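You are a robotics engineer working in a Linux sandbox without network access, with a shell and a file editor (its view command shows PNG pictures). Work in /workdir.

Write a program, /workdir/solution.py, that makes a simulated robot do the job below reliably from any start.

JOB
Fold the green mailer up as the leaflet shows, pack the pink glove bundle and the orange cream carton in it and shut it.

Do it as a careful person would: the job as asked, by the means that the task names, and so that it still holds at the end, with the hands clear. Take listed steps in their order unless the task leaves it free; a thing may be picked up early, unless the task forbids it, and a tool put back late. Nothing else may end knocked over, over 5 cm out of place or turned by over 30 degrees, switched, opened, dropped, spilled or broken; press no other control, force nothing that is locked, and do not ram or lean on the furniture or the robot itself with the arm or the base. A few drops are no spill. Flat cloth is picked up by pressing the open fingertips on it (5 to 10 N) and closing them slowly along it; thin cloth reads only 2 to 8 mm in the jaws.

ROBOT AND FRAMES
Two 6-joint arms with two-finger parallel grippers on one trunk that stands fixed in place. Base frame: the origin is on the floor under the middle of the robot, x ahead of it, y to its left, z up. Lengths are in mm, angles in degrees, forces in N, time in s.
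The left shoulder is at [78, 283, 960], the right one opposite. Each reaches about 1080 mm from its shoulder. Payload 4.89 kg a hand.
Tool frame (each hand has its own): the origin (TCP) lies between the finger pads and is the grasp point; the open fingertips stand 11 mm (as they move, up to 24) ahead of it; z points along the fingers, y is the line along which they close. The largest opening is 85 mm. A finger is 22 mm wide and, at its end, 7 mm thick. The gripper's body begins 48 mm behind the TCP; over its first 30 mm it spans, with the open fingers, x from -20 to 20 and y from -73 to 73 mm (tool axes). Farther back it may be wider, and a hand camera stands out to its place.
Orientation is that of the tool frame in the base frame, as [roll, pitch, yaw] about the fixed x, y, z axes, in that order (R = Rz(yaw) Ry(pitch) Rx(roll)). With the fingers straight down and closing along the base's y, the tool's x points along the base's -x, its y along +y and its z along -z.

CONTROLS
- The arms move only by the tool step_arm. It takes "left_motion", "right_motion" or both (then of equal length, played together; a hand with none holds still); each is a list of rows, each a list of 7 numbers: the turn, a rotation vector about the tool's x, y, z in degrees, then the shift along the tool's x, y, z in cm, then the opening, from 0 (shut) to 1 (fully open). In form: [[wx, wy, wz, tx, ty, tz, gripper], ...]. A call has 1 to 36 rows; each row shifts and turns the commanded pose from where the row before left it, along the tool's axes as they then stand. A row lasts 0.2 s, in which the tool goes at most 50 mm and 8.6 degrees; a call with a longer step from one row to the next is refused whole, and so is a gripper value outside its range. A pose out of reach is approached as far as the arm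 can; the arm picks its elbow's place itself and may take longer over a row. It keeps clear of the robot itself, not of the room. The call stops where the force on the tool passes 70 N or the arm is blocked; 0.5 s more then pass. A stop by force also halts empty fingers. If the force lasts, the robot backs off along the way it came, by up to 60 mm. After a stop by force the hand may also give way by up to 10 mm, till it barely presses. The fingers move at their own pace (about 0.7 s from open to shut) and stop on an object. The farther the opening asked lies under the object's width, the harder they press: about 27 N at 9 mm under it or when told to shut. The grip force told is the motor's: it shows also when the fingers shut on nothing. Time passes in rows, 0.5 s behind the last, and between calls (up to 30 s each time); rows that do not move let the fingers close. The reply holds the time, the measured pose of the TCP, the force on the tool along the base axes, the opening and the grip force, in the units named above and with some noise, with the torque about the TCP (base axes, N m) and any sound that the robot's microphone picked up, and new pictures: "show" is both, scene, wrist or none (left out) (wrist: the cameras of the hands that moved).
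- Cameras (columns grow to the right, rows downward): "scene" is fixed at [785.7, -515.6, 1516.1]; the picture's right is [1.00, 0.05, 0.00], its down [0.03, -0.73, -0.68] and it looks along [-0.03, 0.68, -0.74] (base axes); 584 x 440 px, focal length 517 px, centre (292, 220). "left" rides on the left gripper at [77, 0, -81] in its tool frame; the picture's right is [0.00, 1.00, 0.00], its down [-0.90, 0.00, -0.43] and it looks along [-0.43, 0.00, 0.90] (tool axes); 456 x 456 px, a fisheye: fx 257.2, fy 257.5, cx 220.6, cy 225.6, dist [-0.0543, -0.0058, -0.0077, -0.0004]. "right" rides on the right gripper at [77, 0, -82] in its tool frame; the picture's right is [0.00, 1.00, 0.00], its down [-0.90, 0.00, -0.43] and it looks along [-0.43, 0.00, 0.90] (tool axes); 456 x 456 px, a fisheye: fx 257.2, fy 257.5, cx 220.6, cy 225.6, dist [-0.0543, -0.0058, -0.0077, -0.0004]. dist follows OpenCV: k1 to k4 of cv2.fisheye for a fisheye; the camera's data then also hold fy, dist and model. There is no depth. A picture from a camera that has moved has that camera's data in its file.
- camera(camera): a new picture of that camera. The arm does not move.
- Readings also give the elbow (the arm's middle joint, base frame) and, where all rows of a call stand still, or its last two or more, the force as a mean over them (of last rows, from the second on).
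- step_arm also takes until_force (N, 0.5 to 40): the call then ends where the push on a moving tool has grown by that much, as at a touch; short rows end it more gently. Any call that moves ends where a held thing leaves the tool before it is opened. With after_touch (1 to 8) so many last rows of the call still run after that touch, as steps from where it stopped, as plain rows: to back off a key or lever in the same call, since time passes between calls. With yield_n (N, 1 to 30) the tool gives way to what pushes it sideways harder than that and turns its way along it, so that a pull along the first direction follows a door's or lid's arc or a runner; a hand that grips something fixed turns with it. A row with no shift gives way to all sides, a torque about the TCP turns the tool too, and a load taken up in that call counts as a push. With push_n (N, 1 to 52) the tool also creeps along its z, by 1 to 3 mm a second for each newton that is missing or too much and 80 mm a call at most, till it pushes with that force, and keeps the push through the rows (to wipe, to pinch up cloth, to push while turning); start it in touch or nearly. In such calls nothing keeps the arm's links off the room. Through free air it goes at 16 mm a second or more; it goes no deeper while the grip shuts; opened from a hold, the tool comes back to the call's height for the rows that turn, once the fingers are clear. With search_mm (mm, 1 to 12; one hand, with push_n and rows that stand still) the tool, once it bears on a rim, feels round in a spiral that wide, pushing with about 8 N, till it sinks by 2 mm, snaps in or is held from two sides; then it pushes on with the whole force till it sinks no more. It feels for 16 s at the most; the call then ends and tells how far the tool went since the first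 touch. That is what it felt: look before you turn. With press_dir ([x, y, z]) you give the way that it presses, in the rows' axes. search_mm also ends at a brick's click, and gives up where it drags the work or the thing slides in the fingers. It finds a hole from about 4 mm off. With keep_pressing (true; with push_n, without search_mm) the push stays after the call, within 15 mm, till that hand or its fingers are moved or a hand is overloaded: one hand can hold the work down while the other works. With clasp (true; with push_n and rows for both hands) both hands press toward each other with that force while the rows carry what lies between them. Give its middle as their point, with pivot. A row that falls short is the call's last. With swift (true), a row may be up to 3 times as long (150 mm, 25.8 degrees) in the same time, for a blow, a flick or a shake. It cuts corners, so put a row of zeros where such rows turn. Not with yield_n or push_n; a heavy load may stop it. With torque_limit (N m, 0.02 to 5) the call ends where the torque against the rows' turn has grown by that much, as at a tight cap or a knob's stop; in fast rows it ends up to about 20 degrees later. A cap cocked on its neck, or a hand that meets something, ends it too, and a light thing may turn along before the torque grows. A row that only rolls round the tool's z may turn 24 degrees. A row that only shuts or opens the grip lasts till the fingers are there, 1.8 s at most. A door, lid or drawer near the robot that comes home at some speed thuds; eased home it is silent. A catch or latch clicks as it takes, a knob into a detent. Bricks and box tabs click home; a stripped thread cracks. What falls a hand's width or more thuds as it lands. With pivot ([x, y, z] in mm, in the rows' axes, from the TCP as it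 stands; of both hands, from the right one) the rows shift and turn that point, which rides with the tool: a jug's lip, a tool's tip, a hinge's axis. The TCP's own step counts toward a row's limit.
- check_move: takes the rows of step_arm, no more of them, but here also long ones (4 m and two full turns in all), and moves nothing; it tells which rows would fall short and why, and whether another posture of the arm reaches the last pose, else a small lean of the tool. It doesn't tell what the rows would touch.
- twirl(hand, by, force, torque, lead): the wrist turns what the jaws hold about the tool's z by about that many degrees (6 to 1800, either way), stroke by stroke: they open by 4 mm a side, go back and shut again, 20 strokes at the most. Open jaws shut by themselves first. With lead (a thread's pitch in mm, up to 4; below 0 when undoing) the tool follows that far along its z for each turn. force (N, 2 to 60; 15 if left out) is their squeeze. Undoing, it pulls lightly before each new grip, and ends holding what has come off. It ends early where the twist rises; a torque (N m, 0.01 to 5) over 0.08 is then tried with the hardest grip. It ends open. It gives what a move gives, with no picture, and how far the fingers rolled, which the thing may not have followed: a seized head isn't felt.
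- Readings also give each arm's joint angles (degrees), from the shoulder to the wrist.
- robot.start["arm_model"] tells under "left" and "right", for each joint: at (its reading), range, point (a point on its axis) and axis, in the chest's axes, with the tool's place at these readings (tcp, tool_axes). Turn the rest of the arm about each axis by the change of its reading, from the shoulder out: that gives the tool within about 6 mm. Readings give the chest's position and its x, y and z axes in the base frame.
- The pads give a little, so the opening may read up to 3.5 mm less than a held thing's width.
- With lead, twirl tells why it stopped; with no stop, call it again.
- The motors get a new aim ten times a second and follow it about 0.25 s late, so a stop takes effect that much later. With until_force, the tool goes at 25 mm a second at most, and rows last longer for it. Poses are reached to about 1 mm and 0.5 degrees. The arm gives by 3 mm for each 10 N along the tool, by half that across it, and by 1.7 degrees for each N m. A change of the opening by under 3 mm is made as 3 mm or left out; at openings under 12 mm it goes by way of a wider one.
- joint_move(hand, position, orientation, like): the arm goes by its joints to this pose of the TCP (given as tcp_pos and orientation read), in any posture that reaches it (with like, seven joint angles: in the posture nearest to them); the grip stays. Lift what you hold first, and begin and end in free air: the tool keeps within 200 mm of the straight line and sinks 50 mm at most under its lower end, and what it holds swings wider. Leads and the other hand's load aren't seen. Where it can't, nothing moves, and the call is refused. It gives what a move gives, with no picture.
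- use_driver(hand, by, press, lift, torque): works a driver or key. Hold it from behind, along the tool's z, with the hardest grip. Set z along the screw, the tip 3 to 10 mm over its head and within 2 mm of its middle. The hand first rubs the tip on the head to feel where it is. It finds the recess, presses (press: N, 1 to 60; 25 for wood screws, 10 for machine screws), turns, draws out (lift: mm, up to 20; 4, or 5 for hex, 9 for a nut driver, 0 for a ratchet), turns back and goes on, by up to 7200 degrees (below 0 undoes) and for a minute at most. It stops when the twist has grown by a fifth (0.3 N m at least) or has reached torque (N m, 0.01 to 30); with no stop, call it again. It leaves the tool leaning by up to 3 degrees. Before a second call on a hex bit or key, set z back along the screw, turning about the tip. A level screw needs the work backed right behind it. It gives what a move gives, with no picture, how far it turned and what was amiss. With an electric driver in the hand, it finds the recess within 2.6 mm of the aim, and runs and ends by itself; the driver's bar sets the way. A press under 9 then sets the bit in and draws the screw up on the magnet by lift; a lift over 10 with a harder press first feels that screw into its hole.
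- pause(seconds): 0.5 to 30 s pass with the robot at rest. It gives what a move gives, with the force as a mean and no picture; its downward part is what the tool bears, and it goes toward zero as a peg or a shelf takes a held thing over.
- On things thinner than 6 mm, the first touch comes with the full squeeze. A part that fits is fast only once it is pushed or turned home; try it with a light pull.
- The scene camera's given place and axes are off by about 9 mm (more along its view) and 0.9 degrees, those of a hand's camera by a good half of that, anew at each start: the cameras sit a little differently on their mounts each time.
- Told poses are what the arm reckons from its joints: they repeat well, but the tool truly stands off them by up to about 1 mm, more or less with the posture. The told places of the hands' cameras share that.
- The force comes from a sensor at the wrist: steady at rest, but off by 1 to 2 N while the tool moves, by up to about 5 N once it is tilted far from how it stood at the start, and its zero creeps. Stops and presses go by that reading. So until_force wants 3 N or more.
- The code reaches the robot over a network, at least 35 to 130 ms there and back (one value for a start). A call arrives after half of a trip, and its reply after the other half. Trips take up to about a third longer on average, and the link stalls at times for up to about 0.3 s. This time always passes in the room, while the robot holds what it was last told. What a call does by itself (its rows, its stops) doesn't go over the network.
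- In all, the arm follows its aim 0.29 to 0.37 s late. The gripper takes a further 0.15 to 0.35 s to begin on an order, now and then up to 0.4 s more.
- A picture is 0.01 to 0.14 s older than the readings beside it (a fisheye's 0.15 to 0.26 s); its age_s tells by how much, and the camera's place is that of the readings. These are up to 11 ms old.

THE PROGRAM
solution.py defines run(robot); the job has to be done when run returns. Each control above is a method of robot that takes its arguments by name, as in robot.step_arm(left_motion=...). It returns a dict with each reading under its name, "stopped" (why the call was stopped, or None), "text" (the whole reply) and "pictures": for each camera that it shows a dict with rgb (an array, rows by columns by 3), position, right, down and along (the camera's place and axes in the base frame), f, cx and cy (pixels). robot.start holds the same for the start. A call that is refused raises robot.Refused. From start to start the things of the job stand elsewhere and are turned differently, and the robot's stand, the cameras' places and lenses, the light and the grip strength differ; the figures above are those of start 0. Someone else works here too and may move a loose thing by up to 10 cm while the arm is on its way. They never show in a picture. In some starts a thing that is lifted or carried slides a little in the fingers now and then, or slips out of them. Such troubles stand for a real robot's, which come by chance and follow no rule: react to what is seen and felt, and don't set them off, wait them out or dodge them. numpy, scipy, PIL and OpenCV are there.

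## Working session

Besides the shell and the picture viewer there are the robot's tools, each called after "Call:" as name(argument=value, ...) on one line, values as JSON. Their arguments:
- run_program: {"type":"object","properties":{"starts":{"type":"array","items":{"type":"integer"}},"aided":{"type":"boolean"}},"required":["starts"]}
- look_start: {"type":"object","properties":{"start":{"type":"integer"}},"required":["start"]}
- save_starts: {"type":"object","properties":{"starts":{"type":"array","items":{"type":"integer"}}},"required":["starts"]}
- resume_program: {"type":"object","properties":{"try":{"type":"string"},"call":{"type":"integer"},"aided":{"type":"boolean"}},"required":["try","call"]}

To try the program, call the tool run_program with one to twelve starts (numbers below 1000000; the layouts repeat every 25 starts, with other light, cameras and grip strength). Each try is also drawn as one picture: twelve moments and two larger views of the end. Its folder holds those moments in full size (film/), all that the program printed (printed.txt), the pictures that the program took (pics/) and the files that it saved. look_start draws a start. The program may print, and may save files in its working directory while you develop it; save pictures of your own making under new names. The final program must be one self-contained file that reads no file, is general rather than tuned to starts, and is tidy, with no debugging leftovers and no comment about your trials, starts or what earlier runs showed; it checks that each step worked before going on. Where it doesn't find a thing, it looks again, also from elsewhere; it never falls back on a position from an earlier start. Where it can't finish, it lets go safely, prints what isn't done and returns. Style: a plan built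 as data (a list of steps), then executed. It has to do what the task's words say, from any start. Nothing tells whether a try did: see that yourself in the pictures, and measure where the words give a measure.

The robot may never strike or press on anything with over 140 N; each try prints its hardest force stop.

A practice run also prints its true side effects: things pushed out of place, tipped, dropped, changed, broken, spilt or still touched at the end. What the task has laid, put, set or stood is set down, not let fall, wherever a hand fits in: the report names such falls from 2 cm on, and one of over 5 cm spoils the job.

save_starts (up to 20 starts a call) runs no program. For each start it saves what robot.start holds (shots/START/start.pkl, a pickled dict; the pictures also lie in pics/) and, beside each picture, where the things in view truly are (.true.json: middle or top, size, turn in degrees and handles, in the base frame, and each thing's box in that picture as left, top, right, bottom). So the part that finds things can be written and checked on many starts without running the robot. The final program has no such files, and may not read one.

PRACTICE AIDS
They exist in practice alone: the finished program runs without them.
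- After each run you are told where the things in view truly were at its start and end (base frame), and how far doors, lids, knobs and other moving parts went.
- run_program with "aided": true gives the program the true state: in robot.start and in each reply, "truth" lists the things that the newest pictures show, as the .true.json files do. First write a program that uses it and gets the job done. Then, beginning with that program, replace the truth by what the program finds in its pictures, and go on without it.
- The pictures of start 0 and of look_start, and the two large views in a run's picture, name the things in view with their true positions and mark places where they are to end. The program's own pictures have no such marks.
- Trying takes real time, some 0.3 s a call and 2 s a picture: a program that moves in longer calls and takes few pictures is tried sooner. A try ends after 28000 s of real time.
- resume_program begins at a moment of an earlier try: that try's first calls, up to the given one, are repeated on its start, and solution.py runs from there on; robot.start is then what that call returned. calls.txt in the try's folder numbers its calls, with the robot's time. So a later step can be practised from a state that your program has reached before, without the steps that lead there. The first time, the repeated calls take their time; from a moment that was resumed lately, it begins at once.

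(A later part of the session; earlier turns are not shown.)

```bash
cd /workdir; (python3 dev/dry.py > tmp/dry8.txt 2>&1 &); cat src/30_vision.py src/40_motion.py
```

```text
# ---------------------------------------------------------------- seeing

MOUNT = ("right", "down", "along", "pitch", "pan", "roll")  # the ways a camera can be off its told place


def mount_spread(camera):
    spread = (6, 6, 12, 0.8, 0.8, 0.8) if camera == "scene" else (4, 4, 7, 0.5, 0.5, 0.5)
    return {f"{camera} {way}": size for way, size in zip(MOUNT, spread)}


class View:
    """One picture with its camera. A state holds the mailer's pose and folds and the cameras' errors."""

    def __init__(self, camera, picture):
        self.camera = camera
        self.rgb = np.asarray(picture["rgb"], np.float32)
        self.told = frame(np.transpose([picture[k] for k in MOUNT[:3]]), picture["position"])
        self.focal = np.array([picture["f"], picture.get("fy", picture["f"])])
        self.centre = np.array([picture["cx"], picture["cy"]]) - 0.5
        self.fisheye = picture.get("dist")
        red, green, blue = np.moveaxis(cv2.GaussianBlur(self.rgb, (0, 0), 0.8), 2, 0)
        self.greenness = np.minimum(green - red, 1.3 * (green - blue)) / (green + 15) - 0.12
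        self.green = self.greenness > 0
        self.blue = (blue > 1.5 * red + 5) & (blue > 1.2 * green)
        self.table = (red > green) & (green > np.maximum(blue, 0.7 * red)) & (red - blue > 0.2 * red + 8) & (red > 60)
        self.evidence = self.green.astype(np.float32) - np.where(self.table, 1, 0.2) * ~self.green

    def pose(self, state):
        error = [state[f"{self.camera} {way}"] for way in MOUNT]
        return self.told @ frame(spin(error[3:], 1), error[:3])

    def lens(self, angle):
        """How far from the centre, in focal lengths, a ray at this angle (radians) is drawn."""
        if self.fisheye is None:
            return np.tan(np.minimum(angle, 1.3))
        angle = np.minimum(angle, 1.4)
        return angle * np.polyval([*self.fisheye[::-1], 1], angle ** 2)

    def project(self, state, points):
        seen = moved(inverse(self.pose(state)), points)
        angle = np.arctan2(np.hypot(seen[..., 0], seen[..., 1]), seen[..., 2])
        return self.centre + self.focal * unit(seen[..., :2]) * self.lens(angle)[..., None]

    def on_level(self, state, pixels, height):
        """Where the rays through these pixels meet a level plane."""
        offset = (np.asarray(pixels, float) - self.centre) / self.focal
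        angles = np.linspace(0, 1.3, 400)
        angle = np.interp(np.linalg.norm(offset, axis=-1, keepdims=True), self.lens(angles), angles)
        pose = self.pose(state)
        rays = np.concatenate([unit(offset) * np.sin(angle), np.cos(angle)], axis=-1) @ pose[:3, :3].T
        return pose[:3, 3] + rays * (height - pose[2, 3]) / np.minimum(rays[..., 2:], -0.05)

    def sample(self, image, pixels):
        pixels = np.asarray(pixels, np.float32)
        return cv2.remap(image.astype(np.float32), pixels[..., 0], pixels[..., 1], cv2.INTER_LINEAR)

    def silhouette(self, state):
        mask = np.zeros(self.green.shape, np.uint8)
        rims = [moved(pose, PANELS[name].rim + Z * CARD / 2) for name, pose in panel_frames(state).items()]
        pixels = np.round(16 * self.project(state, np.vstack(rims))).astype(np.int32)
        for rim in np.split(pixels, np.cumsum([len(rim) for rim in rims])[:-1]):
            cv2.fillPoly(mask, [rim], 1, shift=4)
        return mask

    def support(self, state):
        """Green pixels inside the model's silhouette, less those that are surely not the mailer."""
        return float(self.evidence[self.silhouette(state) > 0].sum())

    def borders(self, inside, pixels, normals, reach):
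        """Along each normal, the nearest place where the signed map `inside` ends.

        Gives whether there is one, how far out it lies, and whether bare table lies beyond it.
        """
        along = np.arange(-reach - 4, reach + 4.1, 0.5)
        lines = pixels[:, None] + along[:, None] * normals[:, None]
        within = self.sample(inside, lines) > 0
        ends = within[:, 8:-8] & ~within[:, 9:-7] & within[:, 4:-12] & ~within[:, 13:-3]
        index = 8 + np.argmin(np.where(ends, abs(along[8:-8]), np.inf), axis=1)
        rows = np.arange(len(pixels))
        colours = self.sample(self.rgb, lines)[rows[:, None], index[:, None] + np.arange(-5, 7)]
        inner, outer = colours[:, :2].mean(axis=1), colours[:, -2:].mean(axis=1)
        contrast = inner - outer
        share = np.einsum("nkc,nc->nk", colours - outer[:, None], contrast) / (1 + (contrast ** 2).sum(axis=1))[:, None]
        offset = along[index] - 1.75 + 0.5 * share[:, 2:-2].sum(axis=1)
        found = ends.any(axis=1) & (abs(offset - along[index]) < 2)
        return found, offset, self.sample(self.table, lines)[rows, index + 6] > 0.5

    def outline(self, state, reach):
        """Pair points on the model's silhouette with the border of the green nearest to them."""
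        parts, eye = [], self.pose(state)[:3, 3]
        for number, (name, pose) in enumerate(panel_frames(state).items()):
            upper = (eye - pose[:3, 3]) @ pose[:3, 2] > CARD / 2    # only the faces are green, not the cut edges
            marks, outward = PANELS[name].marks + upper * CARD * Z, PANELS[name].normals
            pixels, ahead, out = self.project(state, moved(pose, [marks, marks + np.cross(Z, outward), marks + outward]))
            normals = unit((ahead - pixels)[:, ::-1] * (1, -1))
            normals *= np.sign(np.sum(normals * (out - pixels), axis=1))[:, None]
            parts.append((np.full(len(marks), number), marks, pixels, normals))
        numbers, marks, pixels, normals = (np.concatenate(part) for part in zip(*parts))
        beyond = pixels[:, None] + np.array([2.5, 4, 5.5])[:, None] * normals[:, None]
        free = self.sample(self.silhouette(state), beyond).max(axis=1) < 0.3
        found, offset, on_table = self.borders(self.greenness, pixels, normals, reach)
        use = free & found & (on_table | (offset > -1.5))  # green that ends early may only be hidden by a hand
        return numbers[use], marks[use], (pixels + offset[:, None] * normals)[use], normals[use]

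    def misfit(self, state):
        """The share of the silhouette's area that the picture clearly contradicts."""
        mask = self.silhouette(state)
        _, blobs = cv2.connectedComponents(self.green.astype(np.uint8))
        own = self.green & np.isin(blobs, np.unique(blobs[mask > 0]))
        distance = cv2.distanceTransform(1 - mask, cv2.DIST_L2, 3)
        spilt = own & (distance > 2) & (distance < 25)
        bare = self.table & (cv2.erode(mask, np.ones((5, 5), np.uint8)) > 0)
        return (spilt.sum() + bare.sum() + 1) / ((own & (mask > 0)).sum() + 1)


def support(views, state):
    return sum(view.support(state) for view in views)


def misfit(views, state):
    return np.median([view.misfit(state) for view in views])


def refined(views, state, spread, reaches=(8, 5, 3, 2)):
    """Fit the entries of the state that `spread` names (with how far off each may be) to the outlines."""
    names = list(spread)
    start, sizes = np.array([state[n] for n in names], float), np.array([spread[n] for n in names], float)

    def state_at(change):
        return {**state, **dict(zip(names, start + change * sizes))}

    def residuals(change, pairs, scale):
        trial = state_at(change)
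        frames = np.array(list(panel_frames(trial).values()))
        parts = [change]
        for view, (numbers, marks, pixels, normals) in zip(views, pairs):
            points = np.einsum("nij,nj->ni", frames[numbers, :3, :3], marks) + frames[numbers, :3, 3]
            miss = np.sum((view.project(trial, points) - pixels) * normals, axis=1)
            parts.append(np.sign(miss) * scale * np.sqrt(np.log1p((miss / scale) ** 2)))
        return np.concatenate(parts)

    change = np.zeros(len(names))
    for reach in reaches:
        pairs = [view.outline(state_at(change), reach) for view in views]
        change = least_squares(residuals, change, args=(pairs, reach / 3), diff_step=None, max_nfev=6).x
    return state_at(change)


def improved(score, state, strides, scales=(1, 0.5, 0.25)):
    """Step the named entries of the state while the score grows, with ever shorter strides."""
    best = score(state)
    for scale in scales:
        better = True
        while better:
            better = False
            for name, stride in strides.items():
                for sign in (1, -1):
                    trial = {**state, name: state[name] + sign * scale * stride}
                    if (value := score(trial)) > best + 2:
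                        state, best, better = trial, value, True
                        break
    return state


def climbed(views, state, strides):
    """Coarse search for the silhouettes that cover the green best.

    A crease is changed only for a clear gain, and never past square, where its panel would just hide among the others.
    """
    def score(trial):
        changed = [name for name in PANELS if trial[name] != state[name]]
        if any(trial[name] > 92 for name in changed):
            return -np.inf
        return support(views, trial) - 3 * sum(abs(trial[name] - state[name]) for name in changed)

    return improved(score, state, strides)


def searched(view, state, swing=180):
    """Find the mailer, folded as the state says and turned by up to `swing`, anywhere in one picture."""
    count, _, stats, middles = cv2.connectedComponentsWithStats(view.green.astype(np.uint8))
    if count < 2 or stats[1:, cv2.CC_STAT_AREA].max() < 800:
        return state
    middle = view.on_level(state, middles[1 + stats[1:, cv2.CC_STAT_AREA].argmax()], state["z"])
    trials = []
    for yaw in state["yaw"] + np.arange(-swing, swing, 15):
        trial = {**state, "x": middle[0], "y": middle[1], "yaw": yaw}
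        drawn = view.on_level(state, np.argwhere(view.silhouette(trial)).mean(axis=0)[::-1], state["z"])
        trial["x"], trial["y"], _ = 2 * middle - drawn
        trials.append(trial)
    trials.sort(key=view.support)
    return max((climbed([view], trial, {"x": 12, "y": 12, "yaw": 6}) for trial in trials[-3:]), key=view.support)


def patches(views, masks, state):
    """The points round the mailer, at the table's height, that are marked in two pictures or more; patch by patch."""
    span = np.arange(-600, 601, 3)
    points = mailer_frame(state)[:3, 3] + np.stack([*np.meshgrid(span, span), np.zeros((len(span),) * 2)], axis=-1)
    votes = sum(view.sample(mask, view.project(state, points)) for view, mask in zip(views, masks))
    marked = cv2.morphologyEx((votes > 1.5).astype(np.uint8), cv2.MORPH_OPEN, np.ones((3, 3), np.uint8))
    return points[marked > 0], cv2.connectedComponents(marked)[1][marked > 0]


def table_edge(views, state):
    """A frame on the table's edge nearest to the robot, with x into the table."""
    masks = []
    for view in views:
        warmth = cv2.GaussianBlur(view.rgb[..., 0] - view.rgb[..., 2], (0, 0), 1)
        masks.append(view.table & (warmth > 0.62 * np.percentile(np.r_[warmth[view.table], 0], 70)))
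    span, middle = np.arange(-390, 391, 3), mailer_frame(state)[:3, 3]
    points = patches(views, masks, state)[0] - middle
    points = points[np.linalg.norm(points, axis=1) < span[-1]]
    best = (0,)
    for angle in bearing(middle) + np.arange(-75, 76):
        profile = np.histogram(points @ heading(angle), span)[0]
        rise = np.convolve(profile, [1] * 5 + [-3] * 5, "same")[:len(span) // 2 + 10]
        best = max(best, (rise.max(), angle, span[rise.argmax()]))
    if best[0] < 250:
        raise Failed("the table's edge is not in sight")
    return frame(spin(Z, best[1]), middle + best[2] * heading(best[1]))


def tray_points(views, state):
    points, numbers = patches(views, [view.blue for view in views], state)
    if len(points) < 100:
        raise Failed("the tray is not in sight")
    return points[numbers == np.bincount(numbers).argmax()][::5]


class Good:
    """A flat thing to be packed. Its frame lies in the middle of its underside, with x along its length."""

    def __init__(self, name, size, colour):
        self.name, self.colour = name, colour
        self.length, self.width, self.height = size
        ticks = np.linspace(-0.5, 0.5, 5)
        self.points = np.array([(x, y, z) for x in ticks for y in ticks for z in (0, 1)]) * size

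    def pixels(self, view):
        red, green, blue = np.moveaxis(cv2.GaussianBlur(view.rgb, (0, 0), 1), 2, 0)
        redness, yellowness = (red - green) / (red + 10), (green - blue) / (red + 10)
        if self.colour == "pink":
            mask = (redness > 0.08) & (yellowness < -0.01) & (red > 0.95 * blue) & (red > 35)
        else:
            hue = (red - green) / np.maximum(red - blue, 1)
            wood_red, wood_redness, wood_hue = (np.median(np.r_[kind[view.table], 0.2]) for kind in (red, redness, hue))
            mask = (redness > wood_redness + 0.1) & (yellowness > 0.1) & (red > 50)
            mask |= (hue > wood_hue + 0.07) & (hue < 0.85) & (red > np.maximum(wood_red, green + 20))   # in a glare
        mask = cv2.morphologyEx(mask.astype(np.uint8), cv2.MORPH_OPEN, np.ones((3, 3), np.uint8))
        return cv2.morphologyEx(mask, cv2.MORPH_CLOSE, np.ones((9, 9), np.uint8))

    def silhouette(self, view, state, pose):
        hull = cv2.convexHull(np.round(16 * view.project(state, moved(pose, self.points))).astype(np.int32))
        return cv2.fillConvexPoly(np.zeros(view.green.shape, np.uint8), hull, 1, shift=4) > 0

    def found(self, view, state, level):
        """Its pose if it lies flat at this height, and the share of it that the picture bears out."""
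        def pose(place):
            return frame(spin(Z, place["yaw"]), (place["x"], place["y"], level))

        best = None, 0
        outlines, _ = cv2.findContours(self.pixels(view), cv2.RETR_EXTERNAL, cv2.CHAIN_APPROX_NONE)
        for outline in sorted(outlines, key=cv2.contourArea)[-3:]:
            blob = cv2.fillConvexPoly(np.zeros(view.green.shape, np.uint8), cv2.convexHull(outline), 1) > 0
            evidence = np.where(blob, 1, np.where(view.blue | view.green, -1, -0.2))
            rim = view.on_level(state, outline[:, 0], level + self.height / 2)
            (x, y), (a, b), yaw = cv2.minAreaRect(rim[:, :2].astype(np.float32))
            place = improved(lambda trial: evidence[self.silhouette(view, state, pose(trial))].sum(),
                             {"x": x, "y": y, "yaw": yaw + 90 * (b > a)}, {"x": 1, "y": 1, "yaw": 1}, (4, 2, 1, 0.5))
            drawn = self.silhouette(view, state, pose(place))
            if (share := (drawn & blob).sum() / ((drawn | blob).sum() + 20)) > best[1]:
                best = pose(place), share
        return best


GLOVES = Good("pink glove bundle", (100, 52, 18), "pink")
CARTON = Good("orange cream carton", (110, 40, 19), "orange")


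# ---------------------------------------------------------------- moving

WIDE = 85.0                 # the largest opening
FINGER = (11.0, 7.5)        # half the width and the thickness of a finger
MOST_ROWS = 36              # in one call


def tip_length(opening):
    """How far the fingertips stand ahead of the TCP; they swing on links."""
    return np.sqrt(57.5 ** 2 - (opening / 2 - 5.5) ** 2) - 33.0


def pointing(azimuth, lean, roll=0):
    """Tool axes with the fingers `lean` off straight down toward `azimuth`; at roll 0 the camera is on top."""
    return spin(Z, azimuth) @ spin(Y, -lean) @ np.diag([1.0, -1, -1]) @ spin(Z, roll)


def tips_at(point, axes, opening=0):
    """The tool pose that has the middle of the fingertips at this point."""
    return frame(axes, point - tip_length(opening) * axes[:, 2])


def tips_on(point, normal, axes, opening=0):
    """The tool pose in which the fingertips just touch a plane, over this point of it."""
    bulk = abs(normal @ axes[:, :2]) @ (FINGER[0], FINGER[1] + opening / 2)
    return tips_at(point + bulk * normal, axes, opening)


def backed(pose, distance):
    return pose @ shift(-distance * Z)


def raised(pose, height):
    return shift(height * Z) @ pose


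def subdivided(path, pace, swing):
    """Fill in a list of poses, so that no step is longer than `pace` or turns more than `swing`."""
    fine = [path[0]]
    for a, b in zip(path, path[1:]):
        size = max(np.divide(gap(a, b), (pace, swing)))
        fine += [blend(a, b, share) for share in steps(0, 1, 1 / max(size - 1e-6, 1))]
    return fine


class Arm:
    """The kinematics of one arm, to tell beforehand whether it can follow a path."""

    def __init__(self, start, hand):
        model = start["arm_model"][hand]
        self.real = np.linalg.norm(model["axis"], axis=1) > 0.5
        self.rest, self.points, self.limits = (np.array(model[k])[self.real] for k in ("at", "point", "range"))
        self.axes = unit(model["axis"])[self.real]
        self.chest = frame(np.transpose(start["chest axes"]), start["chest position"])
        self.tool = frame(np.transpose(model["tool_axes"]), model["tcp"])
        self.base = moved(self.chest, self.points[0])

    def forward(self, joints):
        """The tool's pose, and each joint's point and axis."""
        pose, points, axes = self.chest, [], []
        for point, axis, angle in zip(self.points, self.axes, joints - self.rest):
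            points.append(moved(pose, point))
            axes.append(pose[:3, :3] @ axis)
            pose = pose @ turn(axis, angle, point)
        return pose @ self.tool, np.array(points), np.array(axes)

    def follow(self, joints, path, margin=4):
        """The joint angles at the end of the path, or None if it leaves the arm's range."""
        for goal in dropwhile(lambda pose: np.allclose(pose, path[0]), subdivided(path, 60, 15)):
            for _ in range(12):
                pose, points, axes = self.forward(joints)
                error = np.r_[goal[:3, 3] - pose[:3, 3], 200 * pose[:3, :3] @ np.radians(twist(pose, goal))]
                if np.linalg.norm(error) < 1:
                    break
                slopes = np.c_[np.cross(axes, pose[:3, 3] - points), 200 * axes]
                change = np.degrees(np.linalg.solve(slopes @ slopes.T + 25 * np.eye(len(joints)), slopes @ error))
                joints = joints + change / max(1, abs(change).max() / 10)
            else:
                return None
            if (joints < self.limits[:, 0] + margin).any() or (joints > self.limits[:, 1] - margin).any():
                return None
        return joints


class Hands:
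    """Both hands, moved through poses in the base frame."""

    def __init__(self, robot):
        self.robot, self.reply = robot, robot.start
        self.arms = {hand: Arm(robot.start, hand) for hand in SIDE}
        self.aim = {hand: self.pose(hand) for hand in SIDE}
        self.opening = dict.fromkeys(SIDE, WIDE)
        self.sunk = set()   # hands whose commanded pose has crept ahead in a press
        self.heard = ""

    def pose(self, hand):
        axes = Rotation.from_euler("xyz", self.reply[f"{hand}_orientation"], degrees=True).as_matrix()
        return frame(axes, self.reply[f"{hand}_tcp_pos"])

    def force(self, hand):
        return np.array(self.reply[f"{hand}_ft_force"])

    def width(self, hand):
        return self.reply[f"{hand}_grip_width"]

    def holds(self, hand):
        return self.reply[f"{hand}_grasp_force"] > 6 and self.width(hand) > 1

    def can(self, hand, path):
        arm = self.arms[hand]
        return arm.follow(np.array(self.reply[f"{hand}_joint angles"])[arm.real], [self.aim[hand], *path]) is not None

    def rows(self, hand, path):
        return {f"{hand}_motion": [
            np.r_[twist(a, b), (inverse(a) @ b)[:3, 3] / 10, self.opening[hand] / WIDE].round(6).tolist()
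            for a, b in zip(path, path[1:])]}

    def clears_body(self, hand, path):
        return "fall short" not in self.robot.check_move(**self.rows(hand, [self.aim[hand], *path]))["text"]

    def go(self, hand, path, opening=None, pace=20, swing=6, rest=0, laden=False, **options):
        """Move through these poses and stand still for `rest` rows. Tells whether a touch that was asked for ended it."""
        if opening is not None:
            self.opening[hand] = opening
        if "push_n" in options:
            self.sunk.add(hand)
        path = [self.aim[hand], *path]
        path = subdivided(path + path[-1:] * rest, pace, swing)
        while len(path) > 1:
            piece = path[:MOST_ROWS + 1]
            self.reply = self.robot.step_arm(**self.rows(hand, piece), **options)
            self.heard += self.reply["text"]
            stopped = self.reply["stopped"] or ""
            astray = hand not in self.sunk and max(gap(piece[-1], self.pose(hand))) > 15
            arrived = not (stopped or astray or hand in self.sunk or "out of reach" in self.reply["text"])
            self.aim[hand] = piece[-1] if arrived else self.pose(hand)
            if "push_n" not in options and piece[-1][2, 3] - piece[0][2, 3] > 25:
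                self.sunk.discard(hand)
            if "left the tool" in stopped:
                if laden:
                    raise Failed("what the hand held has slipped out")
                row = int(re.search(r"\d+|$", stopped).group() or 1)
                path = subdivided([self.aim[hand], *path[row:]], pace, swing)
            elif stopped and "until_force" in options:
                return True
            elif stopped or astray:
                raise Failed(stopped or f"the {hand} hand fell short of its aim")
            else:
                path = path[MOST_ROWS:]
        return False

    def grip(self, hand, opening):
        if opening != self.opening[hand]:
            self.go(hand, [], opening, rest=3)

    def press(self, hand, force, path=(), **options):
        """Push straight down with this force."""
        self.go(hand, path, push_n=force, press_dir=(-self.aim[hand][2, :3]).tolist(), **options)

    def route(self, hand, goal, height=0):
        """A path through free air, no lower than `height`, on which the wrist turns the way that it can."""
        start, base = self.aim[hand], self.arms[hand].base

        def over(pose, slope=0):    # a stretched arm has to draw in as it rises
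            return shift(max(0, height - pose[2, 3]) * (Z + slope * heading(bearing(base - pose[:3, 3])))) @ pose

        middle = (over(start) + over(goal))[:3, 3] / 2
        unwound = frame(pointing(bearing(base - middle), 0), middle)
        for slope, between in product((0, 0.6), ([], [unwound])):
            if self.can(hand, path := [over(start, slope), *between, over(goal, slope), goal]):
                return path
        return None

    def travel(self, hand, goal, height=0, opening=None, **options):
        path = self.route(hand, goal, height)
        if path is None:
            raise Failed(f"the {hand} hand cannot reach its next place")
        self.go(hand, path, opening, **options)
```

```bash
cd /workdir; cat src/50_bench.py src/80_plan.py
```

```text
# ---------------------------------------------------------------- the workplace

LENS = np.array([77.0, 0, -81])             # a hand's camera, in the tool's frame
GAZE = np.array([-sin(15), 0, cos(15)])     # the middle of what it sees clear of the fingers
HAND_BODY = [*product((-20, 20), (-60, 60), [-48]), *product((-45, 45), (-45, 45), [-200]), LENS + 20 * X]
TRAY_FLOOR = 4
HANDLES = {     # the panel, the fingertips on its left half, and the hand's lean to that side
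    "front wall": ("front wall", (-94, 30), 35),
    "lid": ("lid", (210, 48), 65),
    "lid corner": ("lid", (216, 45), 48),
    "tuck flap": ("tuck flap", (255, 15), 25),
}


class Bench:
    """The hands, and what is known of the mailer, the table and the cameras."""

    def __init__(self, robot):
        self.robot, self.hands = robot, Hands(robot)
        self.state = {"x": 0, "y": 0, "z": 750, "yaw": 0, **dict.fromkeys(PANELS, 0)}
        for camera in ("scene", *SIDE):
            self.state.update(dict.fromkeys(mount_spread(camera), 0))
        self.seen = []      # the views that the state was last fitted to
        self.edge = None    # a frame on the table's near edge, with x into the table
        self.spot = None    # where the mailer is worked on, once it has been brought there
        self.tray = None    # points of the tray
        self.grasps = {}    # for a hand that pinches the mailer: the panel, and the tool's pose on the flat blank
        self.loads = {}     # for a hand that carries one of the goods: the tool's pose in that thing's frame
        self.stack = CARD   # height of the box's floor with what is packed on it
        self.drawn = False  # whether the tray has been drawn nearer; it may not go farther than that

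    @property
    def mailer(self):
        return mailer_frame(self.state)

    @property
    def near_hand(self):
        return min(SIDE, key=lambda hand: np.linalg.norm(self.hands.arms[hand].base - self.mailer[:3, 3]))

    @property
    def tray_middle(self):
        return np.array([*cv2.minAreaRect(self.tray[:, :2].astype(np.float32))[0], self.state["z"] + TRAY_FLOOR])

    @property
    def tray_hand(self):
        return "right" if self.tray_middle[1] < self.state["y"] else "left"

    def rims(self):
        return np.vstack([moved(pose, PANELS[name].rim) for name, pose in panel_frames(self.state).items()])

    @property
    def displaced(self):
        return self.spot is not None and max(np.divide(gap(self.spot, self.mailer), (45, 15))) > 1

    def check_place(self):
        if self.displaced:
            raise Failed("the mailer has left its place")

    def in_box(self, pose):
        return (abs(moved(inverse(self.mailer), pose[:3, 3])[:2]) < (HALF_DEPTH, HALF_WIDTH)).all()

    # ------------------------------------------------------------ looking

    def views(self, *cameras):
        return [View(camera, self.robot.camera(camera=camera)["pictures"][camera]) for camera in cameras]

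    def measure(self, *folds):
        """Look where the mailer lies and how its raised walls and these creases stand. Tells how far it has moved."""
        views, before = self.views("scene", *SIDE), self.mailer
        folds += tuple(wall for wall in ("front wall", "back wall") if self.state[wall] > 20)
        strides, spread = dict.fromkeys(folds, 16), {"x": 10, "y": 10, "yaw": 4, **dict.fromkeys(folds, 15)}
        state = refined(views, climbed(views, self.state, strides), spread)
        if misfit(views, state) > 0.03:
            guesses = [self.state, *(searched(view, self.state, 75) for view in views)]
            guess = max((climbed(views, guess, {"x": 12, "y": 12, "yaw": 6, **strides}) for guess in guesses),
                        key=lambda trial: support(views, trial))
            if misfit(views, anew := refined(views, guess, spread)) < 0.7 * misfit(views, state):
                state = anew
        self.state, self.seen = {**state, **{crease: min(92, state[crease]) for crease in folds}}, views
        self.note(views, folds)
        distance, angle = gap(before, self.mailer)
        return distance + 2 * angle

    def reassess(self, creases):
        """Measure the mailer when these creases may stand anyhow. Those that show in no outline stay as reckoned."""
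        before = self.state
        self.measure()
        trials = [{**state, **dict(zip(creases, angles))} for state in (before, self.state)
                  for angles in product(range(-30, 91, 10 * max(1, len(creases))), repeat=len(creases))]
        best = max(trials, key=lambda trial: support(self.seen, trial))
        if support(self.seen, best) > max(support(self.seen, before), support(self.seen, self.state)) + 200:
            self.state = best
            self.measure(*creases)

    def sighted(self, good, view):
        """The pose of one of the goods, in the box, on the tray or on the table, and how well the view bears it out."""
        pose, share = good.found(view, self.state, self.state["z"] + self.stack)
        if pose is None or self.in_box(pose):
            return pose, share
        drawn = good.silhouette(view, self.state, pose)
        around = (cv2.dilate(drawn.astype(np.uint8), np.ones((15, 15), np.uint8)) > 0) & ~drawn
        on_tray = view.blue[around].sum() > 0.3 * around.sum()
        return good.found(view, self.state, self.state["z"] + TRAY_FLOOR * on_tray)

    def lookouts(self, hand, point):
        """Poses within reach, and not cramped, from which a hand's camera sees this point."""
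        base, s = self.hands.arms[hand].base, SIDE[hand]
        for aside, lean, roll, distance in ((0, 20, 180, 330), (0, 35, 90, 290), (50, 50, 0, 270),
                                            (0, 0, 180, 330), (90, 40, 0, 270), (90, 20, 90, 300)):
            axes = pointing(bearing(point - base) - s * aside, lean, s * roll)
            pose = frame(axes, point - axes @ (LENS + distance * GAZE))
            wrist = backed(pose, 240)[:3, 3] - base
            if wrist[0] > 100 and np.hypot(*wrist[:2]) > 260 and self.reaches(hand, [pose]):
                yield pose

    # ------------------------------------------------------------ going places

    def travel(self, hand, goal, height=0, opening=None, **options):
        if moved(goal, HAND_BODY)[:, 2].min() < self.state["z"]:
            raise Failed(f"the {hand} hand would meet the table")
        self.hands.travel(hand, goal, self.state["z"] + height, opening, **options)

    def arrive(self, hand, goal, height, opening, *folds):
        """Travel to goal(), a pose near the loose mailer, and follow if it is no longer where it was."""
        for _ in range(4):
            self.travel(hand, goal(), height, opening)
            if self.measure(*folds) < 12:
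                return self.check_place()
        raise Failed("the mailer does not lie still")

    def reaches(self, hand, path):
        route = self.hands.route(hand, path[0])
        return route is not None and self.hands.can(hand, route + path[1:])

    def from_side(self, hand, lean, roll=90, slant=0):
        """Tool axes of a hand that reaches in from its own side of the mailer, with the camera toward the front.

        With a slant, it comes from nearer the front.
        """
        s = SIDE[hand]
        return pointing(self.state["yaw"] - s * (90 - slant), lean, s * roll)

    def watch(self, hand, distance=170):
        """Take a hand out to its own side, from where its camera sees the mailer."""
        place = self.mailer[:3, 3] + (-10, SIDE[hand] * distance, distance)
        self.travel(hand, frame(pointing(-90 * SIDE[hand], 50), place), 150, WIDE)

    def park(self, hand):
        self.travel(hand, frame(pointing(180, 0), self.hands.arms[hand].base + (380, 0, 40)), 250, WIDE)

    def lift_off(self, hand, height=100):
        self.hands.go(hand, [raised(self.hands.aim[hand], height)], rest=1)

    # ------------------------------------------------------------ handling the card

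    def against(self, panel, point, axes, folds=None, opening=0, toward=None):
        """The tool pose whose fingertips touch the outside of a panel, with the creases at these angles.

        With `toward`, only the finger that lies that way (in the mailer's frame) touches it.
        """
        pose = panel_frames({**self.state, **(folds or {})})[panel]
        spot, normal = moved(pose, (*point, 0)), -pose[:3, 2]
        if toward is None:
            return tips_on(spot, normal, axes, opening)
        aside = axes[:, 1] * np.sign(axes[:, 1] @ self.mailer[:3, :3] @ toward) * (opening + FINGER[1]) / 2
        bulk = abs(normal @ axes[:, :2]) @ (FINGER[0], FINGER[1] / 2)
        return tips_at(spot + bulk * normal - aside, axes, opening)

    def hold_down(self, hand, point, attitude, force, opening=0, *folds):
        """Press on this point of the mailer, and keep pressing. The attitude is as for from_side."""
        def touching(height):
            return raised(tips_on(moved(self.mailer, point), Z, self.from_side(hand, *attitude), opening), height)

        self.arrive(hand, lambda: touching(40), 120, opening, *folds)
        self.hands.go(hand, [touching(20), touching(3)], pace=10)
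        free = self.hands.force(hand)
        self.hands.press(hand, force, rest=6, keep_pressing=True)
        say(self, "holding", hand, (self.hands.pose(hand) - touching(0))[:3, 3])
        if (self.hands.force(hand) - free)[2] < force / 2 or abs(self.hands.pose(hand) - touching(0))[2, 3] > 5:
            raise Failed("the mailer is not held down")

    def hold_rim(self, hand):
        """Lay two fingertips on top of a side wall, which leaves the way free for the lid."""
        self.hold_down(hand, (-8, SIDE[hand] * 83.5, WALL + CARD), (75, 0), 20, 60)

    def pinch(self, hand, handle, approach=True):
        """Take a panel by one of its free edges."""
        hands, s = self.hands, SIDE[hand]
        panel, (x, y), lean = HANDLES[handle]
        along = -PANELS[panel].outward * cos(lean) - s * Y * sin(lean)
        across = PANELS[panel].outward * sin(lean) - s * Y * cos(lean)
        grasp = tips_at(np.array([x, s * y, CARD / 2]), np.transpose([across, np.cross(along, across), along]))
        self.grasps[hand] = panel, grasp
        if approach:
            self.arrive(hand, lambda: backed(self.carrying(hand), 110), 110, 50)
            hands.go(hand, [backed(self.carrying(hand), 90)])
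        hands.go(hand, [self.carrying(hand)])
        hands.grip(hand, 0)
        say(self, "pinched", hand)
        self.check_pinch(hand)

    def check_pinch(self, hand):
        if not 1 < self.hands.width(hand) < 6:
            raise Failed(f"the {self.grasps[hand][0]} is not between the fingers")

    def carrying(self, hand, changes=None):
        """The pose of a pinching hand, were the mailer's state changed so."""
        panel, grasp = self.grasps[hand]
        return panel_frames({**self.state, **(changes or {})})[panel] @ grasp

    def bend(self, hand, folds, **options):
        """Lead the pinched panel so that the creases come to these angles."""
        changes = {crease: angle - self.state[crease] for crease, angle in folds.items()}
        shares = steps(0, 1, 5 / max(1, *map(abs, changes.values())))
        path = [self.carrying(hand, {c: self.state[c] + share * changes[c] for c in folds}) for share in shares]
        self.hands.go(hand, path, **options)
        self.state.update(folds)
        self.check_pinch(hand)

    def hold_upright(self, hand, handle):
        """Have this hand hold the front wall, or the lid with the back wall, just short of square."""
        panel = HANDLES[handle][0]
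        if self.grasps.get(hand, [None])[0] != panel:
            self.free_hands()
            self.pinch(hand, handle)
            self.bend(hand, {"back wall" if panel == "lid" else panel: 87})
            self.measure()

    def let_go(self, hand):
        self.hands.grip(hand, 40)
        self.hands.go(hand, [backed(self.hands.aim[hand], 100)])
        del self.grasps[hand]

    def free_hands(self):
        for hand in list(self.grasps):
            self.let_go(hand)
            self.watch(hand)


# ---------------------------------------------------------------- the plan

def folding_in(side, flap, handle):
    return f"fold in the {side} {flap}", fold_in, (side, flap, handle), [f"{side} {flap}"]


def rolling_over(side):
    return f"roll the {side} side over", roll_side, (side,), [f"{side} {part}" for part in SIDE_PARTS]


PLAN = [    # what is to be done, the function and its arguments, and the creases that it folds
    ("find the mailer and the tray", survey, (), []),
    ("raise the front wall", raise_front_wall, (), ["front wall"]),
    ("slide the mailer to where both hands reach it", slide_to_work_spot, (), []),
    ("raise the back wall", raise_back_wall, ("left",), ["back wall"]),
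    folding_in("right", "back ear", "lid"),
    folding_in("left", "front ear", "front wall"),
    folding_in("right", "front ear", "front wall"),
    folding_in("left", "back ear", "lid"),
    rolling_over("left"),
    rolling_over("right"),
    folding_in("right", "lid wing", "lid"),
    folding_in("left", "lid wing", "lid corner"),
    ("crease the tuck flap", fold_flap, (), ["lid", "tuck flap"]),
    (f"pack the {GLOVES.name}", pack, (GLOVES,), []),
    (f"pack the {CARTON.name}", pack, (CARTON,), []),
    ("shut the lid", shut_lid, (), ["lid", "tuck flap"]),
]
TRIES = 4


def recover(bench, creases):
    """Set down or let go of what is held, take the hands clear and look anew how the mailer stands."""
    hands = bench.hands
    for hand in sorted(SIDE, key=lambda hand: hand in bench.grasps or hand in hands.sunk):
        with suppress(Exception):
            if hand in bench.loads and hands.holds(hand):
                height = (hands.aim[hand] @ inverse(bench.loads[hand]))[2, 3] - bench.state["z"]
                lower(bench, hand, raised(hands.aim[hand], -height))
        with suppress(Exception):
            release(bench, hand, 20 if hands.holds(hand) else 0)
            if hand in hands.sunk:
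                bench.lift_off(hand, 40)
            retreat = [raised(backed(hands.aim[hand], 70), 30)]
            if hands.aim[hand][2, 3] < bench.state["z"] + 240 and hands.can(hand, retreat):
                hands.go(hand, retreat)
    bench.grasps.clear()
    bench.loads.clear()
    for hand in SIDE:
        with suppress(Exception):
            bench.park(hand)
            if bench.tray is not None:
                bench.watch(hand)
    if bench.tray is not None:
        with suppress(Exception):
            bench.reassess(creases)


def run(robot):
    bench = Bench(robot)
    for number, (words, action, arguments, creases) in enumerate(PLAN):
        for _ in range(TRIES):
            try:
                if bench.displaced and action is not slide_to_work_spot:
                    bench.free_hands()
                    slide_to_work_spot(bench)
                    bench.free_hands()
                action(bench, *arguments)
                break
            except Exception as trouble:
                print(f"Could not {words}: {trouble}")
                recover(bench, creases)
        else:
            print("Not done:", "; ".join(step[0] for step in PLAN[number:]))
            return
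    print("The mailer is folded, packed and shut.")
```

```bash
cd /workdir; cat src/60_steps.py
```

```text
# ---------------------------------------------------------------- folding

TUCKED = 117    # how far the flap is bent while it passes the front wall


def survey(bench):
    """Find the blank, true up all three cameras on its outline, and find the table's edge and the tray."""
    whole = {"x": 40, "y": 40, "z": 40, "yaw": 5}
    for camera in ("scene", *SIDE):
        views = bench.views(camera)
        state = refined(views, searched(views[0], bench.state), whole)
        if misfit(views, state) < 0.1:
            break
    else:
        raise Failed("the flat mailer is not in sight")
    views = []
    for hand in SIDE:
        for pose in islice(bench.lookouts(hand, moved(mailer_frame(state), 30 * X)), 3):
            bench.travel(hand, pose, 130, WIDE)
            views += bench.views(hand)
        bench.park(hand)
    views += bench.views("scene")
    state = climbed(views[:-1], state, {"x": 12, "y": 12, "z": 12, "yaw": 2})
    state = climbed(views[-1:], state, {"scene pitch": 0.6, "scene pan": 0.6})
    for camera in ("scene", *SIDE):
        whole.update(mount_spread(camera))
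    state = refined(views, state, whole, (12, 8, 5, 3, 2))
    if max(view.misfit(state) for view in views) > 0.03:
        raise Failed("the pictures do not agree on a flat blank")
    bench.state = state
    bench.note(views, ())
    bench.edge = table_edge(views, state)
    bench.tray = tray_points(views, state)


def lifting_point(hand, lie):
    """Where this hand gets under the front wall of a blank that lies so to the table's edge."""
    return np.array([-108, np.clip(SIDE[hand] * 35 + 2 * bearing(lie[:, 0]), -45, 45), 0])


def slide_to_edge(bench, hand):
    """Slide the blank under two fingertips till its front wall stands out over the edge, facing the other arm."""
    hands = bench.hands
    tray = moved(inverse(bench.edge), bench.tray)[:, 1]
    away = -np.sign(tray.mean())
    spot = bench.edge @ shift(away * max(0, (away * tray).max() + 270) * Y)
    lie = turn(Z, np.clip(bearing(-moved(inverse(spot), hands.arms[OTHER[hand]].base)), -55, 55))
    inset = -moved(lie, lifting_point(OTHER[hand], lie))[0] - 38
    goal = spot @ shift((inset, away * max(0, -45 * away * lie[1, 0]), 0)) @ lie
    tips = tips_at(np.array([10, 0, CARD]), pointing(180, 0), WIDE)
    for _ in range(5):
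        bench.arrive(hand, lambda: raised(bench.mailer @ tips, 110), 150, WIDE)
        off = bench.edge[:3, :3].T @ (bench.mailer - goal)[:3, 3]
        if abs(off[0]) < 12 and abs(off[1]) < 30 and gap(goal, bench.mailer)[1] < 12:
            return
        hands.go(hand, [raised(bench.mailer @ tips, 30), raised(bench.mailer @ tips, 4)])
        hands.press(hand, 14, rest=6)
        distance, angle = gap(bench.mailer, goal)
        detour = shift(away * max(0, min(300, 7 * angle - distance)) / 2 * bench.edge[:3, 1])    # it turns only while it travels
        held = inverse(bench.mailer) @ hands.aim[hand]
        hands.press(hand, 14, [detour @ blend(bench.mailer, goal, 0.5) @ held, goal @ held], pace=8, swing=3)
        bench.lift_off(hand, 40)
        bench.state.update(x=goal[0, 3], y=goal[1, 3], yaw=bearing(goal[:, 0]))
    raise Failed("the blank does not slide to the table's edge")


def raise_front_wall(bench):
    """Push the front wall up from below and well past upright, since the crease springs back."""
    hands, holder = bench.hands, bench.near_hand
    hand = OTHER[holder]
    s, start = SIDE[hand], bench.state["front wall"] - 8
    if start < 20:
        slide_to_edge(bench, holder)
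    bench.hold_down(holder, (22, -s * 35, CARD), (30, 90, s * bench.state["yaw"]), 30)
    lie = inverse(bench.edge) @ bench.mailer
    point = lifting_point(hand, lie)
    if start < 20 and moved(lie, point)[0] > -20:
        raise Failed("the front wall does not stand out over the table's edge")
    way = wrapped(bearing(moved(bench.mailer, point) - hands.arms[hand].base) - bench.state["yaw"])

    def pushing(angle):
        return bench.against("front wall", point[:2], axes, {"front wall": angle})

    for slant in np.clip(2 * way, -35, 35) - s * np.arange(0, 25, 6):
        axes = pointing(bench.state["yaw"] + slant, 40, -90 * s)
        under = raised(pushing(start + 8), -32)
        route = hands.route(hand, shift(-38 * bench.mailer[:3, 0]) @ under, bench.state["z"] + 100)
        if route is not None and hands.clears_body(hand, route):
            break
    else:
        raise Failed("no hand gets under the front wall")
    hands.go(hand, route, 0)
    hands.go(hand, [under, *map(pushing, steps(start, 149, 8))], pace=9, rest=2)
    say(bench, f"front {slant:.0f}", hand, look=hand)
    bench.robot.pause(seconds=30)
    hands.go(hand, [*map(pushing, steps(149, 60, 12))], pace=14)
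    hands.go(hand, [raised(backed(hands.aim[hand], 60), 70)])
    bench.lift_off(holder)
    bench.watch(holder)
    bench.state.update({"front wall": 86, "left front ear": -9, "right front ear": -9})    # the sides bend the ears back
    bench.reassess(["front wall"])
    if bench.state["front wall"] < 80:
        raise Failed("the front wall does not stand")


def work_spot(bench):
    """A place for the mailer, square to the robot and clear of the tray, that both hands reach well."""
    def reach(spot):
        return max(np.linalg.norm((spot - arm.base)[:2]) for arm in bench.hands.arms.values())

    rims = moved(inverse(bench.mailer), bench.rims())
    for inset in range(160, 111, -8):
        spots = [moved(bench.edge, (inset, along, 0)) for along in range(-300, 301, 10)]
        spots = [spot for spot in spots if clearance(rims + spot, bench.tray) > 35]
        if not spots:
            raise Failed("there is no room to work")
        if min(map(reach, spots)) < 830:
            break
    return shift(min(spots, key=reach))


def slide_to_work_spot(bench):
    """Take the mailer by its front wall and slide it over the table."""
    hand, bench.spot = OTHER[bench.near_hand], None
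    bench.pinch(hand, "front wall")
    goal = bench.spot = work_spot(bench)
    held = inverse(bench.mailer) @ bench.carrying(hand)
    bench.park(OTHER[hand])
    path = [raised(pose @ held, 3) for pose in subdivided([bench.mailer, goal], 20, 5)]
    bench.hands.go(hand, path + [goal @ held])
    bench.state.update(x=goal[0, 3], y=goal[1, 3], yaw=0)
    bench.watch(OTHER[hand])
    bench.check_pinch(hand)
    if bench.measure() > 25:
        raise Failed("the mailer did not follow the hand")


def slip_under(bench, hand, point, axes, roll, opening=0):
    """Tip the pinched mailer sideways, lay the free fingertips under its raised side and let it down on them."""
    hands, holder, s = bench.hands, OTHER[hand], SIDE[hand]
    under = tips_on(moved(bench.mailer, (*point, 8)), Z, axes, opening)
    bench.travel(hand, shift(s * 45 * bench.mailer[:3, 1]) @ under, 130, opening)
    level = hands.aim[holder]
    far_end = moved(bench.mailer, (0, -s * (218 if bench.state[f"{holder} outer wall"] < 45 else 90), 0))
    tipping = [turn(bench.mailer[:3, 0], s * angle, far_end) @ level for angle in steps(0, roll, 2)]
    hands.go(holder, tipping)
    say(bench, "tipped", holder, look=hand)
    hands.go(hand, [under], pace=15)
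    hands.go(holder, [*tipping[::-1], level])


def prop_up_lid(bench, hand):
    """Push the lid up from below while the floor is held, and take hold of it."""
    hands, holder, s = bench.hands, OTHER[hand], SIDE[hand]
    if holder not in bench.grasps:
        bench.free_hands()
        bench.pinch(holder, "front wall")
        bench.measure()
    axes = bench.from_side(hand, 66, 0)

    def pushing(angle, opening=50):
        return bench.against("lid", (186, s * 110), axes, {"back wall": angle}, opening, X)

    slip_under(bench, hand, (157, s * 110), axes, 11, 50)   # one finger under the wing, one in the gap before it
    bench.let_go(holder)
    bench.hold_down(holder, (-12, 0, CARD), (24, 120, 30), 25, 0, "back wall")
    hands.go(hand, [*map(pushing, steps(10, 88, 5))], pace=15)
    hands.go(hand, [pushing(88, 16)], 16, pace=6, rest=2)
    say(bench, "back 90", hand, look=hand)
    bench.state["back wall"] = 90
    bench.pinch(hand, "lid", approach=False)
    bench.lift_off(holder)
    bench.watch(holder)


def raise_back_wall(bench, hand):
    """Take the lid and bend the back wall well over with it, so that it springs back to about upright."""
    if bench.state["back wall"] < 30:
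        prop_up_lid(bench, hand)
    else:
        bench.pinch(hand, "lid")
    bench.bend(hand, {"back wall": 137}, rest=1)
    say(bench, "back 137", hand, look=OTHER[hand])
    bench.robot.pause(seconds=30)
    bench.bend(hand, {"back wall": 87})
    bench.measure()
    if bench.state["back wall"] < 75:
        raise Failed("the back wall does not stand")


def fold_in(bench, hand, flap, handle):
    """Push an ear or a wing round and well past square, while the other hand holds what it hangs on."""
    hands, s, name = bench.hands, SIDE[hand], f"{hand} {flap}"
    bench.hold_upright(OTHER[hand], handle)
    point = ({"front ear": -84, "back ear": 84, "lid wing": 182}[flap], PANELS[name].crease[1] + s * 36)

    def pushing(angle):
        axes = bench.from_side(hand, 57, slant=np.interp(angle, (0, 70), (0, 28)) * (point[0] > 0))
        return bench.against(name, point, axes, {name: angle})

    start = min(0, bench.state[name]) - 20
    bench.travel(hand, shift(s * 60 * bench.mailer[:3, 1]) @ pushing(start), 150, 0)
    hands.go(hand, [pushing(start), *map(pushing, steps(start, 160, 10))], pace=12, rest=2)
    say(bench, f"{name} pushed", hand, look=hand)
    bench.robot.pause(seconds=10)
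    hands.go(hand, [*map(pushing, steps(160, 70, 15)), backed(pushing(70), 100)])
    bench.watch(hand)
    bench.state[name] = 90
    bench.reassess([name])
    if bench.state[name] < 70:
        raise Failed(f"the {name} does not stay in")


def roll_side(bench, hand):
    """Raise a side wall from below, push its inner half over the ears and press its tabs into the floor."""
    hands, s = bench.hands, SIDE[hand]
    outer, top, inner = (f"{hand} {part}" for part in SIDE_PARTS)
    bench.hold_upright(OTHER[hand], "lid")
    for lean in (0, 10, 20, 30):    # a far hand has to lean in from the front
        tilt = spin(bench.mailer[:3, 1], -lean)
        upright = tilt @ bench.from_side(hand, 0)
        if bench.reaches(hand, [frame(upright, moved(bench.mailer, (0, -s * 20, 130)))]):
            break

    def raising(angle):
        axes = bench.from_side(hand, np.interp(angle, (10, 65), (55, 0)))
        axes = spin(bench.mailer[:3, 1], np.interp(angle, (30, 65), (0, -lean))) @ axes
        end = (np.interp(angle, (45, 65), (-32, -15)), s * 218.6, 0)
        rim = moved(panel_frames({**bench.state, outer: angle})[inner], end)
        return tips_at(rim + axes @ (0, s * FINGER[1], 19), axes)

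    def rolling(angle):
        folds = {outer: 91, top: angle / 2, inner: angle / 2}
        return bench.against(inner, (-15, s * 198), upright, folds, WIDE, -s * Y)

    def righting(angle, tip, opening):
        return bench.against(outer, (-15, s * 120), tilt @ bench.from_side(hand, tip), {outer: angle}, opening, s * Y)

    hands.heard = ""
    outward, start = shift(s * 35 * bench.mailer[:3, 1]), max(10, bench.state[outer] - 5)
    if bench.state[top] + bench.state[inner] < 40:
        if start > 10:
            bench.travel(hand, outward @ raising(start), 150, 0)
        else:
            slip_under(bench, hand, (-32, s * 198), bench.from_side(hand, 55), 9)
        hands.go(hand, [*map(raising, steps(start, 65, 5))], pace=14, rest=1)
        views = bench.views("scene", *SIDE)
        if support(views, {**bench.state, outer: 60}) < support(views, {**bench.state, outer: 0}):
            raise Failed(f"the {hand} wall did not rise with the finger")
        hands.grip(hand, WIDE)
        hands.go(hand, [*map(rolling, steps(-10, 100, 10))], pace=8)
    else:   # a wall that has sprung back is taken between the jaws from outside
        bench.travel(hand, backed(righting(45, 45, WIDE), 70), 150, WIDE)
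        hands.go(hand, [righting(angle, 45, WIDE) for angle in range(45, 91, 15)], pace=10)
        for tip, opening in ((38, 74), (30, 63), (20, 52)):
            hands.go(hand, [righting(90, tip, opening)], pace=10)
            hands.grip(hand, opening)
    hands.go(hand, [tips_at(moved(bench.mailer, (-15, s * 85, 25)), upright)], pace=8, rest=1)
    for _ in range(3):
        hands.grip(hand, 0)
        hands.go(hand, [], rest=8)    # the tabs drag over the floor
        say(bench, "squeeze", hand, look=hand)
        if 7 < hands.width(hand) < 13:
            break
        hands.grip(hand, min(WIDE, hands.width(hand) + 6))
    else:
        raise Failed(f"the {hand} wall is not doubled over between the fingers")
    hands.grip(hand, 16)
    hands.go(hand, [tips_at(moved(bench.mailer, (34, s * 85, 30)), pointing(bench.state["yaw"], 43, 180))], pace=8, rest=1)
    hands.grip(hand, 10.3)
    for force, opening in ((35, 10.3), (8, 10.3), (8, 0), (50, 0), (50, 10.3)):
        hands.press(hand, force, opening=opening, rest=8)     # the palm bears on the wall's top, the jaws guide it
        say(bench, "pressed", hand, look=hand)
        if opening and "click" in hands.heard:
            break
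    hands.grip(hand, 30)
    bench.lift_off(hand)
    if "click" not in hands.heard:
        raise Failed(f"the tabs of the {hand} wall did not click home")
    bench.state.update({outer: 90, top: 90, inner: 90, "front wall": 87, f"{hand} front ear": 90, f"{hand} back ear": 90})
    bench.watch(hand)
    bench.measure()


def fold_flap(bench):
    """Crease the tuck flap, and lean the lid back so that a hand fits into the box."""
    hand = bench.near_hand
    bench.free_hands()
    bench.measure("lid")
    bench.hold_rim(OTHER[hand])
    bench.pinch(hand, "tuck flap")
    bench.bend(hand, {"back wall": 85, "lid": -45, "tuck flap": 100}, rest=4)
    say(bench, "flap", hand, look=("scene", hand))
    bench.bend(hand, {"back wall": 89, "lid": -21, "tuck flap": 55})
    bench.free_hands()
    bench.lift_off(OTHER[hand])
    bench.watch(OTHER[hand])
    bench.measure("lid", "tuck flap")
    if bench.state["tuck flap"] < 30 or bench.state["lid"] > -10:
        raise Failed("the flap is not creased or the lid does not lean back")


def shut_lid(bench):
    """Take the lid's front fold between the open jaws, steer the flap in behind the front wall and press it home."""
    hands, hand, opening = bench.hands, bench.near_hand, 38
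    bench.measure("lid", "tuck flap")
    bench.hold_rim(OTHER[hand])
    start, flap = bench.state["lid"], bench.state["tuck flap"]

    def axes(lean):
        return pointing(bench.state["yaw"], lean, -90 * SIDE[hand])

    def cradling(lid, flap=TUCKED):
        folds = {"back wall": 90, "lid": lid, "tuck flap": flap}
        return bench.against("tuck flap", (261, 0), axes(max(0, lid - 34)), folds, opening, -X)

    def pressing(lid):
        lean = np.interp(lid, (68, 88), (34, 0))
        return bench.against("lid", (197, 0), axes(lean), {"back wall": 90, "lid": lid}, opening, X)

    path, bent = [*map(pressing, steps(68, 88, 2))], min(start + 32, 48)
    if start < 62:      # the flap is not yet behind the front wall
        path[:0] = [*map(cradling, *np.linspace((start, flap), (bent, TUCKED), 12).T), *map(cradling, steps(bent, 68, 3))]
    bench.travel(hand, raised(path[0], 30), 250, opening)
    if hands.go(hand, path, pace=8, until_force=30):
        raise Failed("something is in the lid's way")
    say(bench, "lid 88", hand, look=OTHER[hand])
    hands.press(hand, 10, rest=6)
    say(bench, "pressed", hand, look=OTHER[hand])
    home = abs(hands.pose(hand) - pressing(91))[2, 3] < 5
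    bench.lift_off(hand)
    bench.state.update({"back wall": 90, "lid": 90, "tuck flap": 90})
    bench.watch(hand)
    bench.measure("lid")
    bench.lift_off(OTHER[hand])
    bench.watch(OTHER[hand])
    bench.robot.pause(seconds=5)
    bench.measure("lid")
    if not home or bench.state["lid"] < 78:
        raise Failed("the lid does not stay shut")
```

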